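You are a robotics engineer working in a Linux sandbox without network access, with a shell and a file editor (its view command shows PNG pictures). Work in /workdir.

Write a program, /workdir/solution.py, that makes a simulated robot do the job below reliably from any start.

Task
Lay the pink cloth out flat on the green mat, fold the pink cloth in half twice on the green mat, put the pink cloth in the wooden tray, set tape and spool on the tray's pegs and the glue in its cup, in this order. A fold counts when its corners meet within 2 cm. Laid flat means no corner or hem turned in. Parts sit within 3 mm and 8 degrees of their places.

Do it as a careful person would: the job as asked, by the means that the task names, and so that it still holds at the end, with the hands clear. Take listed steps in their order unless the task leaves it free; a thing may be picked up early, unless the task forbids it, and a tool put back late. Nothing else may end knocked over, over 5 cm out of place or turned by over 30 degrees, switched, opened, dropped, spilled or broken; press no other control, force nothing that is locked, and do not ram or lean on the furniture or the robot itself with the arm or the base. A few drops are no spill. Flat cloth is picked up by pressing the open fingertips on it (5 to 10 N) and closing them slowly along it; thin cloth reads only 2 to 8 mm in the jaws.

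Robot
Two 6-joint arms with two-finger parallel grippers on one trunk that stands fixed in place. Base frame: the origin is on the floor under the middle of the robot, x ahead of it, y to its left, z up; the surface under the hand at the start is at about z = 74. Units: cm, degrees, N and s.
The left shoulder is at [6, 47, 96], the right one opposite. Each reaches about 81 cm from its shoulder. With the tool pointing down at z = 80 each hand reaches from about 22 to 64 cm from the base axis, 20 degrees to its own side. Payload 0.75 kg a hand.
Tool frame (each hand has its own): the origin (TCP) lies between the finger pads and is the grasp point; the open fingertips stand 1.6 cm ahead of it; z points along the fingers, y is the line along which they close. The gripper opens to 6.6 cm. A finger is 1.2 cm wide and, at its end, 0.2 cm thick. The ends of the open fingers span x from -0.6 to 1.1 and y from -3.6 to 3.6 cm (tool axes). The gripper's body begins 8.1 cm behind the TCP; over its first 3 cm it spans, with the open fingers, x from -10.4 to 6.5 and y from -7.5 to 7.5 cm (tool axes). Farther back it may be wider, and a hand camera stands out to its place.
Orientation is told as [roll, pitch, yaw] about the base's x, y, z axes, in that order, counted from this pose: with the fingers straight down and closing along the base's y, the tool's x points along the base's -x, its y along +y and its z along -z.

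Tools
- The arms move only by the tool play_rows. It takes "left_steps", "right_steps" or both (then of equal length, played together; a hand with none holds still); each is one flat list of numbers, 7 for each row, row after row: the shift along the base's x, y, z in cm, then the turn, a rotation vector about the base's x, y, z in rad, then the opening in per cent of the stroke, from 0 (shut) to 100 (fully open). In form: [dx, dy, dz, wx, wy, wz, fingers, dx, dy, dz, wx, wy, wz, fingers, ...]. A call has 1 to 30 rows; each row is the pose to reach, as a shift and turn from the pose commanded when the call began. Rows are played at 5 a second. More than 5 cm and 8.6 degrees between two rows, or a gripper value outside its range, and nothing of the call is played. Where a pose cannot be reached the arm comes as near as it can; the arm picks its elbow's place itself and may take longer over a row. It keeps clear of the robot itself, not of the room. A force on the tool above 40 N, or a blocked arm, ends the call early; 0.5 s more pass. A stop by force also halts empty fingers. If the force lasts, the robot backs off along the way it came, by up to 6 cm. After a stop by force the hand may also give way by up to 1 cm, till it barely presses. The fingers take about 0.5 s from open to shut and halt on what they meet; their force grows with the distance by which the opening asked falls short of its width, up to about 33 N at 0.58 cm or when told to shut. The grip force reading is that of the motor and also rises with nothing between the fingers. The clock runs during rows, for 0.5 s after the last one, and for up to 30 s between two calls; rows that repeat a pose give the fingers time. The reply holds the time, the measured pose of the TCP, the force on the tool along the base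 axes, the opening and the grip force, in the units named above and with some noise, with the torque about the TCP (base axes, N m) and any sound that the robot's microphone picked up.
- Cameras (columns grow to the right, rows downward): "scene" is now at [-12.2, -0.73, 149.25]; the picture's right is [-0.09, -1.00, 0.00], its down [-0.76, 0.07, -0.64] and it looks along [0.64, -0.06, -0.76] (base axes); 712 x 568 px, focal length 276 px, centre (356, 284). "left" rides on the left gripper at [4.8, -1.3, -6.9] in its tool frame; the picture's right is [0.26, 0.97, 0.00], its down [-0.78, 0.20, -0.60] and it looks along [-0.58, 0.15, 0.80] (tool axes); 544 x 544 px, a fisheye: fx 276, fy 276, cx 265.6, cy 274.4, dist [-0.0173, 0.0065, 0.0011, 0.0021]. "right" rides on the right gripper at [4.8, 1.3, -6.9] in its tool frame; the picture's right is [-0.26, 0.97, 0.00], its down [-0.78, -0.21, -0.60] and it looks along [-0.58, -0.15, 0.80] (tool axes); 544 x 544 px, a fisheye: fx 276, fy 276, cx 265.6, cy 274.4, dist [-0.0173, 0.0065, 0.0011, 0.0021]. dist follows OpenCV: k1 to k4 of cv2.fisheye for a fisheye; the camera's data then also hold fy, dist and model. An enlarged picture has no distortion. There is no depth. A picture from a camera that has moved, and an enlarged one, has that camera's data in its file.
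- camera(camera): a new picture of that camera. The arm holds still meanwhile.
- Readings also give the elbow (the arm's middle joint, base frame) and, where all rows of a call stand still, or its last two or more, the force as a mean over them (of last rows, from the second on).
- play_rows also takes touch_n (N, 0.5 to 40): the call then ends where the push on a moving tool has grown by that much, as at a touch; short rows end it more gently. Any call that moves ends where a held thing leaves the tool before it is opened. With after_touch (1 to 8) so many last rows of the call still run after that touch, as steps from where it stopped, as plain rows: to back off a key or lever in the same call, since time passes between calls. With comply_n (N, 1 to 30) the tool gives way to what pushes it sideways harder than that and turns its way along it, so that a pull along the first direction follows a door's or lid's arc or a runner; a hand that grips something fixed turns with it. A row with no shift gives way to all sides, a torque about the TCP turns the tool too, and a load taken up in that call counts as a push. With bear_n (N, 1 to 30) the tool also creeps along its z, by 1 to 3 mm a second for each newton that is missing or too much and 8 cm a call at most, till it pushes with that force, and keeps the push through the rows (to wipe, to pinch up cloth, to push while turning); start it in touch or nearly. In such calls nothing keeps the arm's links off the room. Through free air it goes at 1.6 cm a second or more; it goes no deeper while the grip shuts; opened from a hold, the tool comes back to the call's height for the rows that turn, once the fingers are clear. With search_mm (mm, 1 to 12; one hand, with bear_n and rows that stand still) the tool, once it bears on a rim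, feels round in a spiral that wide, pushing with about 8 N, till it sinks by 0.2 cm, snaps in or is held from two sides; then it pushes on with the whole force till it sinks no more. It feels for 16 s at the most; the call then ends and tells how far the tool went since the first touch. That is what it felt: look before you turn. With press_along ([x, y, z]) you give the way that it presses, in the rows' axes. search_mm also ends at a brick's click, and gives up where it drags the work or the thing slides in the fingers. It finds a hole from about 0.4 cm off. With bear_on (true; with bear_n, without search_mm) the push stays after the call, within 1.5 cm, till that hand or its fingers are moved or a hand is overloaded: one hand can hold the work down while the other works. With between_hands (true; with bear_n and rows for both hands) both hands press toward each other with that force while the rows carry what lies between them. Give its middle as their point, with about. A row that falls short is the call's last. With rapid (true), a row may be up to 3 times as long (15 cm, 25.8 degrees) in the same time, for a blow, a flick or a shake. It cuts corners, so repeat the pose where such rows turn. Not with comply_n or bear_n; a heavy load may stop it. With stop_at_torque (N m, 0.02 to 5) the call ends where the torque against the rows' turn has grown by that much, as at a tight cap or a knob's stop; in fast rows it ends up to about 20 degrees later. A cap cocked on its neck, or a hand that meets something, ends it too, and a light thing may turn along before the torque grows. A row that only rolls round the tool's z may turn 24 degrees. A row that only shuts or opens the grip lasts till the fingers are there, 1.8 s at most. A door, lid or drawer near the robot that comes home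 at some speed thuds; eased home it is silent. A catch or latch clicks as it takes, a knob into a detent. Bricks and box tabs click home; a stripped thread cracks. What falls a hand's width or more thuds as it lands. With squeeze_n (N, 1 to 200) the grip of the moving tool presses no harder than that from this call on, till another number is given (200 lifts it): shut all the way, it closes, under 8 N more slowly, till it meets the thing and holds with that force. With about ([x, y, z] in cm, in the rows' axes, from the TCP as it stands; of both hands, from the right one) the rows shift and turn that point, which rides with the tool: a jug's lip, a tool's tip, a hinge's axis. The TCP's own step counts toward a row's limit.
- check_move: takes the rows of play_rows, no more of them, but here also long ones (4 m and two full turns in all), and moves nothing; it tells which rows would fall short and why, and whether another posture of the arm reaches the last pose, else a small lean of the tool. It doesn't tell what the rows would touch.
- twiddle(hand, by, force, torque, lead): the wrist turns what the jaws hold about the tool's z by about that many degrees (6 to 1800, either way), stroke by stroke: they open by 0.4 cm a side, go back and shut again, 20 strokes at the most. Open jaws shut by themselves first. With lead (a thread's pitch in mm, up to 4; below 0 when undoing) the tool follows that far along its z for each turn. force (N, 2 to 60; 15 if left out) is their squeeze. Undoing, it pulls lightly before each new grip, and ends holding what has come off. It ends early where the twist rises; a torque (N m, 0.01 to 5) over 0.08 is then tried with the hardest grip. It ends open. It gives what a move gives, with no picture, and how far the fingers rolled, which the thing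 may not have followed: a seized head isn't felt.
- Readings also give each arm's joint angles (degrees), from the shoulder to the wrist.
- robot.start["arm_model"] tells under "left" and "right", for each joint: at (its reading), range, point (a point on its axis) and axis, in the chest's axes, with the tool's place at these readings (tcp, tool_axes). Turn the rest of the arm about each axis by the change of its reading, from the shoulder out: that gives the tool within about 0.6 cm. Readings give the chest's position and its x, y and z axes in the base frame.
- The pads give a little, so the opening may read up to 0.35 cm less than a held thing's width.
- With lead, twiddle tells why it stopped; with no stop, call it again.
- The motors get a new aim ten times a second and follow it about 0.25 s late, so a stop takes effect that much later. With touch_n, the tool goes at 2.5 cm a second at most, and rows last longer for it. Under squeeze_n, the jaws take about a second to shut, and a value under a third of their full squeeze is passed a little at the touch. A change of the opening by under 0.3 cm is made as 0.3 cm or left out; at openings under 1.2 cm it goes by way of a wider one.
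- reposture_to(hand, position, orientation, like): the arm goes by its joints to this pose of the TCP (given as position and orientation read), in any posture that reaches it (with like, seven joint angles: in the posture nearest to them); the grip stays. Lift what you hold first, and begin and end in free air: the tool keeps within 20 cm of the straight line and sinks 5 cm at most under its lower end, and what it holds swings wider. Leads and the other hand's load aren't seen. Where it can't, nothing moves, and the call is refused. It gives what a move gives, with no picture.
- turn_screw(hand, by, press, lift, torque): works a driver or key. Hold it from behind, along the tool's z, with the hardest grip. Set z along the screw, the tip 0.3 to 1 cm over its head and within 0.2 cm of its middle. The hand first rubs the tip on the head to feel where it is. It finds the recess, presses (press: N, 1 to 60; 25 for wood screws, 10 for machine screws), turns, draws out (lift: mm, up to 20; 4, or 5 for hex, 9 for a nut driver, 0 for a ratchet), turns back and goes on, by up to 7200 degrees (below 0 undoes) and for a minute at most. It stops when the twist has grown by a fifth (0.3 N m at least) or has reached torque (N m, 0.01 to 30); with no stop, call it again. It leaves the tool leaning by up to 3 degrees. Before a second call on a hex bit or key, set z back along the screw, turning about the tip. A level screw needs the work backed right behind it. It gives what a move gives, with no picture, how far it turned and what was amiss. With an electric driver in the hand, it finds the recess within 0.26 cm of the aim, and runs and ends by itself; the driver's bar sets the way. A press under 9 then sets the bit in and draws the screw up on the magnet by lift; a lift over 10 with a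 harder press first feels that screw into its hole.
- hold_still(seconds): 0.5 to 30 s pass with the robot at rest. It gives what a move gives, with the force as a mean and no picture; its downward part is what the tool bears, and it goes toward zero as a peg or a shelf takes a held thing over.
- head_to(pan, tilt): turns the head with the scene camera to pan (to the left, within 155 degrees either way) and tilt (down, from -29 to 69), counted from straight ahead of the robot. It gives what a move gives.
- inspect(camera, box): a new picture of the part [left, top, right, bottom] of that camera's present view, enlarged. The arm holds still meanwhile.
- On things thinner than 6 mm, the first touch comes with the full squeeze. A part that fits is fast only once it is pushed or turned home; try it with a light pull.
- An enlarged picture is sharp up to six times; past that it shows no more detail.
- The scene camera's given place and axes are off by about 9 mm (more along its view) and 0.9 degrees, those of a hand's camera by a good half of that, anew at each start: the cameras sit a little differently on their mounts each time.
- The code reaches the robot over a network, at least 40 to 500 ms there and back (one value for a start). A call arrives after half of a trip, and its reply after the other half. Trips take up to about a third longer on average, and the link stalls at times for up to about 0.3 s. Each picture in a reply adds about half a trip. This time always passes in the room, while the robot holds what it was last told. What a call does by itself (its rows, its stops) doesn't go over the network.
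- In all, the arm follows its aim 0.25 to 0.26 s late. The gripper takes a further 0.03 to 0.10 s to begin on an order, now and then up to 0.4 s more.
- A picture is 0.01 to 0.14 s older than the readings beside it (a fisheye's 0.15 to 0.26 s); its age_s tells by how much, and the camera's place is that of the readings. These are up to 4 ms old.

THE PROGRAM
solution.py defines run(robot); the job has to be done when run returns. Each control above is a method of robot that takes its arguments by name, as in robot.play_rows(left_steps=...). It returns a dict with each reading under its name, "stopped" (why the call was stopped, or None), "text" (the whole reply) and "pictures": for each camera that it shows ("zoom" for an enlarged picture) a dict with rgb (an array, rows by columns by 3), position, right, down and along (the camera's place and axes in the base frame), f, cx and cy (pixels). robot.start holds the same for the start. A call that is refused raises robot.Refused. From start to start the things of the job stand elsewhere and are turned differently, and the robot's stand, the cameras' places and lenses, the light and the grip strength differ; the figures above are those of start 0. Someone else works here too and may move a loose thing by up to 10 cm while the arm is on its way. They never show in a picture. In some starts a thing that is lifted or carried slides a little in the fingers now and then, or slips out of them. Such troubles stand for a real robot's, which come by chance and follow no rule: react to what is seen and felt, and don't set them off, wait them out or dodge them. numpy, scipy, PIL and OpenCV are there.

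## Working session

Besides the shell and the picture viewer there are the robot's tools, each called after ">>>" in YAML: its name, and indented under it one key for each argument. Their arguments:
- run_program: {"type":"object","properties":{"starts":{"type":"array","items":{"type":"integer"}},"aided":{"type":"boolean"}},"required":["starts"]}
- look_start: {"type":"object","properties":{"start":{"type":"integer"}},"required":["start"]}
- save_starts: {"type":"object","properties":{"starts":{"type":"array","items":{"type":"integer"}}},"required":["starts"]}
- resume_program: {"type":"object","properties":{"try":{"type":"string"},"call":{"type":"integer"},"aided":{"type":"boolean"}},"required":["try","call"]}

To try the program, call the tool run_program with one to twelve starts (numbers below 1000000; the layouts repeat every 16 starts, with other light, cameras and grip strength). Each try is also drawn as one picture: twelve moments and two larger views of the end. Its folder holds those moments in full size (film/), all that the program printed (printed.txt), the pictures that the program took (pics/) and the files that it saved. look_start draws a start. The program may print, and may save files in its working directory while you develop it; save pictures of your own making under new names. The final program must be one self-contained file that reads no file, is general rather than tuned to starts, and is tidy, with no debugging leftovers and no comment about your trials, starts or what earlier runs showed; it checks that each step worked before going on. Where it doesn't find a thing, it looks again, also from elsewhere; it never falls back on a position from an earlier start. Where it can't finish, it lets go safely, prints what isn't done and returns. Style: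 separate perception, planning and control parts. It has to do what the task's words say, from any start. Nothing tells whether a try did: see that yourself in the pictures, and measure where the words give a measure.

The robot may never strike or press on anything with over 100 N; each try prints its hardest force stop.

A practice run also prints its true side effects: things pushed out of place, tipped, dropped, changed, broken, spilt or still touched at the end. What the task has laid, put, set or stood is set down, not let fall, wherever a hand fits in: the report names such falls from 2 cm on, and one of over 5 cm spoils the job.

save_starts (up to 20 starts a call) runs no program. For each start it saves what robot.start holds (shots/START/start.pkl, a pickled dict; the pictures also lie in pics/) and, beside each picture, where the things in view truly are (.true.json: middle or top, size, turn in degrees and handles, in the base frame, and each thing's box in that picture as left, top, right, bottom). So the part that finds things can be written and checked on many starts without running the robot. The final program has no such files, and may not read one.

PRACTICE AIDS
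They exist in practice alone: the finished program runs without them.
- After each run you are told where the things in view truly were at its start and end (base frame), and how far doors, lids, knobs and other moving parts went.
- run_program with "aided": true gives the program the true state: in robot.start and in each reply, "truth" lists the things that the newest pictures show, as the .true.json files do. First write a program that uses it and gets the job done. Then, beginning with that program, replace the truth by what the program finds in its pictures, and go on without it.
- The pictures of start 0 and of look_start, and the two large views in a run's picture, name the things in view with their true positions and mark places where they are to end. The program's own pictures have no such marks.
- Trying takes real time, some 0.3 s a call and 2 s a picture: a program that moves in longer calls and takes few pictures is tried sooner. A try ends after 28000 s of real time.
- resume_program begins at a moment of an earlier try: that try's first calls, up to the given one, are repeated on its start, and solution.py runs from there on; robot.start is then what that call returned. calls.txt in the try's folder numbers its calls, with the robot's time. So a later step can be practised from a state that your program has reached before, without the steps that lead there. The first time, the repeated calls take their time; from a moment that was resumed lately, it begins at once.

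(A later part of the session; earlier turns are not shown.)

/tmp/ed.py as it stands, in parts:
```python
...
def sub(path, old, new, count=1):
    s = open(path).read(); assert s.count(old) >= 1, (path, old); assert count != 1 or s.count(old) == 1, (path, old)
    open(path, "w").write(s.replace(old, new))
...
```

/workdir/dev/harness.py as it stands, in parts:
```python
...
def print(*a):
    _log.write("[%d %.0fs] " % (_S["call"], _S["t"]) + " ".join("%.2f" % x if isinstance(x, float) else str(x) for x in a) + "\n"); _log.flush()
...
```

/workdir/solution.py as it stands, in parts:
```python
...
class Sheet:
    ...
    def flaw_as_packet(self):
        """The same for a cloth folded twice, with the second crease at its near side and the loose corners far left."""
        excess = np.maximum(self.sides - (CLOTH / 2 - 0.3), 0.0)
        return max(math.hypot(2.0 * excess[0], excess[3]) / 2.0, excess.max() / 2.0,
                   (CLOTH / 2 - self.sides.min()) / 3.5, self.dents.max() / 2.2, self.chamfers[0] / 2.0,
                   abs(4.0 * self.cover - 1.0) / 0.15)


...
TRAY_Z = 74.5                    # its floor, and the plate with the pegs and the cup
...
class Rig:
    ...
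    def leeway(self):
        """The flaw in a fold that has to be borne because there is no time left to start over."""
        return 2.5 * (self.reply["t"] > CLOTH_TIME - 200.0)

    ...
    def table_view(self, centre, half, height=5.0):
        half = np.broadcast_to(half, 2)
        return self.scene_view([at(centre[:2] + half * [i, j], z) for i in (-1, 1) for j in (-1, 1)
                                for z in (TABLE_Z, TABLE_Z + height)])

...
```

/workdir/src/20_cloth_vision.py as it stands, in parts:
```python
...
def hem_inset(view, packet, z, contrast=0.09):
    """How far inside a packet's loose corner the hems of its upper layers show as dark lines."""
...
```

```bash
cd /workdir; grep -n "def hem_inset" -A32 src/20_cloth_vision.py; grep -n "class Stower" -A75 src/75_fold.py; grep -n "flaw_as_packet" src/*.py
```

```text
192:def hem_inset(view, packet, z, contrast=0.09):
193-    """How far inside a packet's loose corner the hems of its upper layers show as dark lines."""
194-    depths = np.moveaxis(np.mgrid[0.0:6.0:0.05, 0.0:6.0:0.05], 0, -1)
195-    points = packet.corners[0] + depths @ packet.inwards[[0, 3]]
196-    rgb = view.sample(view.rgb, np.dstack([points, np.full(points.shape[:2], z)]))
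197-    light = cv2.GaussianBlur(rgb.astype(np.float32).sum(2), (0, 0), 1.5)
198-    dark = cv2.morphologyEx(light, cv2.MORPH_BLACKHAT, np.ones((21, 21), np.uint8)) > contrast * np.median(light)
199-    insets = np.sort(depths.min(2)[dark])
200-    return insets[-30] if len(insets) >= 30 else 0.0
201-
202-
203-def find_far_corners(outline, heading, width):
204-    """The left and right corners of an end of this width that faces about this way; a hand may hide the right one."""
205-    forward, leftward = Frame(np.zeros(2), heading).to_local(outline.points).T
206-    far = forward > forward.max() - 7.0
207-    left, right = (np.where(far, forward + sign * leftward, -np.inf).argmax() for sign in (1, -1))
208-    hem = np.roll(outline.points, -right, 0)[:(left - right) % len(far)][10:-10]
209-    if len(hem) < 15:
210-        raise Trouble("the far end is not in view")
211-    *way, x, y = cv2.fitLine(hem.astype(np.float32), cv2.DIST_L1, 0, 0.01, 0.01).ravel()
212-    end = Frame(np.array([x, y], float), heading + wrap(bearing(way) - 90.0 - heading, 180.0))
213-    beyond, across = end.to_local(outline.points).T
214-    across = across[beyond > -3.0]
215-    hidden = np.ptp(across) < width - 1.5
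216-    return end.to_base([[0.0, across.max()], [0.0, across.max() - width if hidden else across.min()]])
217-
218-
219-# ======================================================================== perception: cloth, from a hand
220-
221-def near_cloth_mask(rgb):
222-    """The cloth in a hand camera's picture, where it may be washed out to white and tints the dark fingers."""
223-    red, green, blue = cv2.split(cv2.GaussianBlur(rgb.astype(np.float32), (0, 0), 1.0))
224-    pink = (red - green > 12.0) & (blue - green > -0.2 * (red - green)) & (red > 60.0)
135:class Stower(ClothHands):
136-    """Pinches the packet's closed corner, which ties its layers together, and draws it into the tray."""
137-    SIDE = "right"
138-    DEPTH = 3.7                  # from the corner to the pinch
139-    HIGH = 4.6
140-    THICK = 0.26                 # a pinch that reads more has bunched several layers, which shifts them unseen
141-    # In the tray's frame: x, y, height and heading. The bend swings the trailing packet square to the tray.
142-    WAY_IN = ((-3.0, 12.0, HIGH, 95.0), (-4.0, -2.0, HIGH, 92.0), (-2.5, -5.5, HIGH, 100.0), (3.2, -6.4, 3.6, 125.0),
143-              (5.9, -6.5, 1.8, 135.0))
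144-
145-    def run(self, leeway):
146-        """Stows the packet, or takes it back to the mat if its flaw has grown beyond leeway."""
147-        rig = self.rig
148-        way = rig.mat.yaw + 45.0                 # from the closed corner to the packet's middle
149-        for _ in range(5):
150-            rig.survey()
151-            outline, stowed = self.look(), self.packet_in_tray()
152-            if stowed and stowed.flaw_as_packet() < max(leeway, rig.leeway()):
153-                return
154-            if stowed or not outline.is_packet():
155-                break
156-            try:
157-                self.take_packet(Sheet(outline, Frame(outline.middle, way - 45.0)))
158-                if rig.width(self.SIDE) > rig.empty[self.SIDE] + self.THICK:
159-                    leeway -= 0.25
160-                try:
161-                    self.draw_in()
162-                finally:
163-                    way = rig.aim[self.SIDE].heading
164-            except Trouble as trouble:
165-                print("stowing:", trouble)
166-            self.put_down()
167-        self.fetch(self.look())
168-        raise Spoilt("the cloth does not lie folded in the tray")
169-
170-    def packet_in_tray(self):
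171-        """How the packet lies, which turns to the left on its way, if it is all within the tray; else None."""
172-        tray = self.rig.tray
173-        outline = find_cloth(self.rig.table_view(tray.origin, 22.0), tray.origin, 22.0, TRAY_Z + 0.4)
174-        if outline and outline.is_packet() and np.abs(tray.to_local(outline.points)).max() < TRAY_HALF + 0.8:
175-            return Sheet(outline, tray._replace(yaw=tray.yaw + 90.0))
176-        return None
177-
178-    def take_packet(self, packet):
179-        rig, corner = self.rig, packet.corners[2]
180-        way = bearing(packet.middle - corner)
181-        stand = plan_touch(rig.arms[self.SIDE], corner + self.DEPTH * toward(way), way)
182-        if stand is None or abs(np.abs(rig.tray.to_local(stand.p)).max() - TRAY_HALF) < 3.6:
183-            raise Trouble("the packet's corner is not free")
184-        if not self.take(packet.outline, [Grip(self.SIDE, stand.at_height(rig.level_at(stand.p)))]):
185-            raise Trouble("the packet is not in the hand")
186-
187-    def draw_in(self):
188-        """The hand always moves away from the packet, which trails on the table and over the rim."""
189-        rig, side, start = self.rig, self.SIDE, self.rig.place(self.SIDE)
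190-        middle, (_, y) = start.p[:2] + 8.5 * toward(start.heading), rig.tray.to_local(start.p)
191-        if y > TRAY_HALF + 10.0:
192-            turning = wrap(100.0 - start.heading)
193-            rig.go(side, *[Place(at(middle - (9.2 + 7.0 * u) * toward(start.heading + u * turning), MAT_Z + self.HIGH),
194-                                 start.heading + 0.8 * u * turning) for u in (0.3, 0.65, 1.0)], speed=1.5)
195-            rig.tray = find_tray(rig.table_view(rig.tray.origin, 30.0), rig.tray.origin) or rig.tray
196-        steps = [step for step in self.WAY_IN[:-1] if step[1] < y - 3.0] + [self.WAY_IN[-1]]
197-        rig.go(side, *[Place(at(rig.tray.to_base(step[:2]), MAT_Z + step[2]), rig.tray.yaw + step[3])
198-                       for step in steps], speed=1.4, settle=1)
199-        rig.fingers([side], 4.5)
200-        rig.go(side, rig.place(side).moved(7.0 * UP), speed=1.5)
201-
202-    def fetch(self, outline):
203-        """Takes a cloth that lies badly in or by the tray back to the mat."""
204-        rig, side, tray = self.rig, self.SIDE, self.rig.tray
205-        if np.abs(tray.to_local(outline.points)).max(1).min() > TRAY_HALF + 4.0:
206-            return
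207-        spots = np.mgrid[-7.0:7.1:1.0, -7.0:30.1:1.0].reshape(2, -1).T
208-        spots = tray.to_base(spots[np.abs(spots[:, 1] - TRAY_HALF) > 5.0])
209-        spot = max(spots, key=outline.depth)
210-        place = plan_touch(rig.arms[side], spot, tray.yaw)
src/20_cloth_vision.py:184:    def flaw_as_packet(self):
src/75_fold.py:12:        flaw = (sheet.flaw_as_open, sheet.flaw_as_strip, sheet.flaw_as_packet)[folds]()
src/75_fold.py:152:            if stowed and stowed.flaw_as_packet() < max(leeway, rig.leeway()):
```

```bash
cd /workdir; cp solution.py dev/solution_pre_hem.py; cat > /tmp/e10.py <<'EOF'
exec(open("/tmp/ed.py").read())
sub("src/75_fold.py", "if stowed and stowed.flaw_as_packet() < max(leeway, rig.leeway()):", "if stowed and self.flaw(stowed) < max(leeway, rig.leeway()):")
sub("src/75_fold.py", '''    def take_packet(self, packet):
''', '''    def flaw(self, packet):
        """How badly the stowed packet's corners meet, by its outline and by the hems that show within it."""
        view = self.rig.table_view(self.rig.tray.origin, 15.0, 1.0)
        return max(packet.flaw_as_packet(), hem_inset(view, packet, TRAY_Z + 0.4) / self.INSET)

    def take_packet(self, packet):
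''')
sub("src/75_fold.py", '''    # In the tray's frame: x, y, height and heading.''', '''    INSET = 2.45                 # a hem that lies this far inside the outline counts as a whole flaw
    # In the tray's frame: x, y, height and heading.''')
EOF
python3 /tmp/e10.py; cat src/*.py > /tmp/solution_new.py; awk 'length>120' src/*.py; python3 -m py_compile /tmp/solution_new.py && echo compiled; grep -n "def table_view" -A16 src/*.py; grep -n "packet_in_tray" -B6 -A4 dev/t7.py; head -12 dev/t7.py
```

```text
compiled
src/60_control.py:62:    def table_view(self, centre, half, height=5.0):
src/60_control.py-63-        half = np.broadcast_to(half, 2)
src/60_control.py-64-        return self.scene_view([at(centre[:2] + half * [i, j], z) for i in (-1, 1) for j in (-1, 1)
src/60_control.py-65-                                for z in (TABLE_Z, TABLE_Z + height)])
src/60_control.py-66-
src/60_control.py-67-    def hand_view(self, side, learn=False):
src/60_control.py-68-        """A hand camera's picture; with learn, the mat in it also refines the arm's model."""
src/60_control.py-69-        arm = self.arms[side]
src/60_control.py-70-        view = View(self.robot.camera(camera=side)["pictures"][side])
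src/60_control.py-71-        if learn:
src/60_control.py-72-            guess = arm.corrected(view)
src/60_control.py-73-            located = locate_on_mat(guess, self.mat)
src/60_control.py-74-            if located and (len(arm.sightings) < 3 or norm(located.p - guess.p) < 1.0):
src/60_control.py-75-                if len(arm.tip_rays) < 5 and self.width(side) > STROKE - 0.1:
src/60_control.py-76-                    arm.learn_fingertips(view)
src/60_control.py-77-                arm.learn(view, located)
src/60_control.py-78-        return arm.corrected(view)
35-    attempt(f.fold_once,sheet,0)
36-    m.poly=square((45.5,-5.5),8.75,17.5); strip=Sheet(f.look(),rig.mat); print(strip.flaw_as_strip())
37-    attempt(f.turn_strip,strip,np.array([46.5,-3]))
38-    m.poly=square((46.5,-3),17.5,8.75); strip=Sheet(f.look(),rig.mat); print(strip.flaw_as_strip())
39-    attempt(f.fold_again,strip,0); _d=Outline.depth; Outline.depth=lambda o,xy: -5 if __import__("sys")._getframe(1).f_code.co_name=="take_open_corner" else _d(o,xy); attempt(f.fold_again,strip,1); Outline.depth=_d
40-    m.poly=square((45,-3),8.75); p=Sheet(f.look(),rig.mat); print(p.flaw_as_packet())
41:    s=Stower(rig); attempt(s.take_packet,p); rig.go('right',Place(np.array([32.,-16,110]),0.)); rig.go('left',Place(np.array([32.,16,110]),60.)); rig.fingers(['left'],6.0); attempt(s.put_down); attempt(s.run,0.92); attempt(s.take_packet,p); attempt(s.draw_in); attempt(s.fetch,p.outline); attempt(s.packet_in_tray)
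exec(open('/workdir/dev/mock.py').read())
import traceback,time
find_bite=lambda *a: Bite(2.2,4.0); _k=[0]
def find_mouth(v,e,i): _k[0]+=1; return Mouth(e[:2], 0.3*(_k[0]%3>0))
pass; find_corner=lambda v,e,*a: e
def G(g): return g and (g.side, "B%+d/%d" % (g.blade.roll, g.blade.heading) if g.blade else "P", g.stand.p[:2], round(g.stand.heading), round(g.stand.tilt), round(float(g.cost), 1))
_lo=ClothHands.lay_off
def _lay(w,*a):
    w.holding=lambda: []
    try: _lo(w,*a)
    finally: del w.holding
ClothHands.lay_off=_lay
```

```bash
cd /workdir; cp /tmp/solution_new.py solution.py; sed -i 's/attempt(s.packet_in_tray)$/attempt(s.packet_in_tray); print("flaw", s.flaw(p))/' dev/t7.py; timeout 70 python3 dev/t7.py 2>&1 | grep -v "^(" | cut -c1-100 > /tmp/t7.out; grep -c " ok " /tmp/t7.out; grep -v " ok " /tmp/t7.out | tail -22; python3 -c "import solution; print(solution.run)"; grep -nE "truth|open\(|imwrite|pickle|start [0-9]" solution.py | head; wc -l solution.py
```

```text
26
0.6987364228905301
stowing: the packet's corner is not free
stowing: the packet's corner is not free
stowing: the packet's corner is not free
stowing: the packet's corner is not free
run TROUBLE the cloth does not lie folded in the tray
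flaw 0.6987364228905301
Frame(origin=array([50.63, -9.16]), yaw=0.8593693706337291)
[35.39 35.26 35.38 35.36] 0.2586919196447985
slid True
[('left', 'B-45/15', array([59.98,  8.74]), -75, 30, 1.9), ('right', 'B+36/0', array([ 59.82, -20.92
find_diagonal TROUBLE the cloth has slipped out
0.5570643079944887
0.7212310714233041
fold_again TROUBLE a layer is not in the hand
0.8504697926481536
stowing: the packet's corner is not free
stowing: the packet's corner is not free
stowing: the packet's corner is not free
stowing: the packet's corner is not free
run TROUBLE the cloth does not lie folded in the tray
flaw 0.8504697926481536
<function run at 0x7fe0532d0f40>
475:    def flaw_as_open(self):
1926:        return sheet.flaw_as_open() < (2.0 if self.rig.haste() > 1.0 else min(1.15 + 0.03 * self.near_misses, 1.5))
1934:        nearly_flat = sheet.flaw_as_open() < 3.0
2436 solution.py
```

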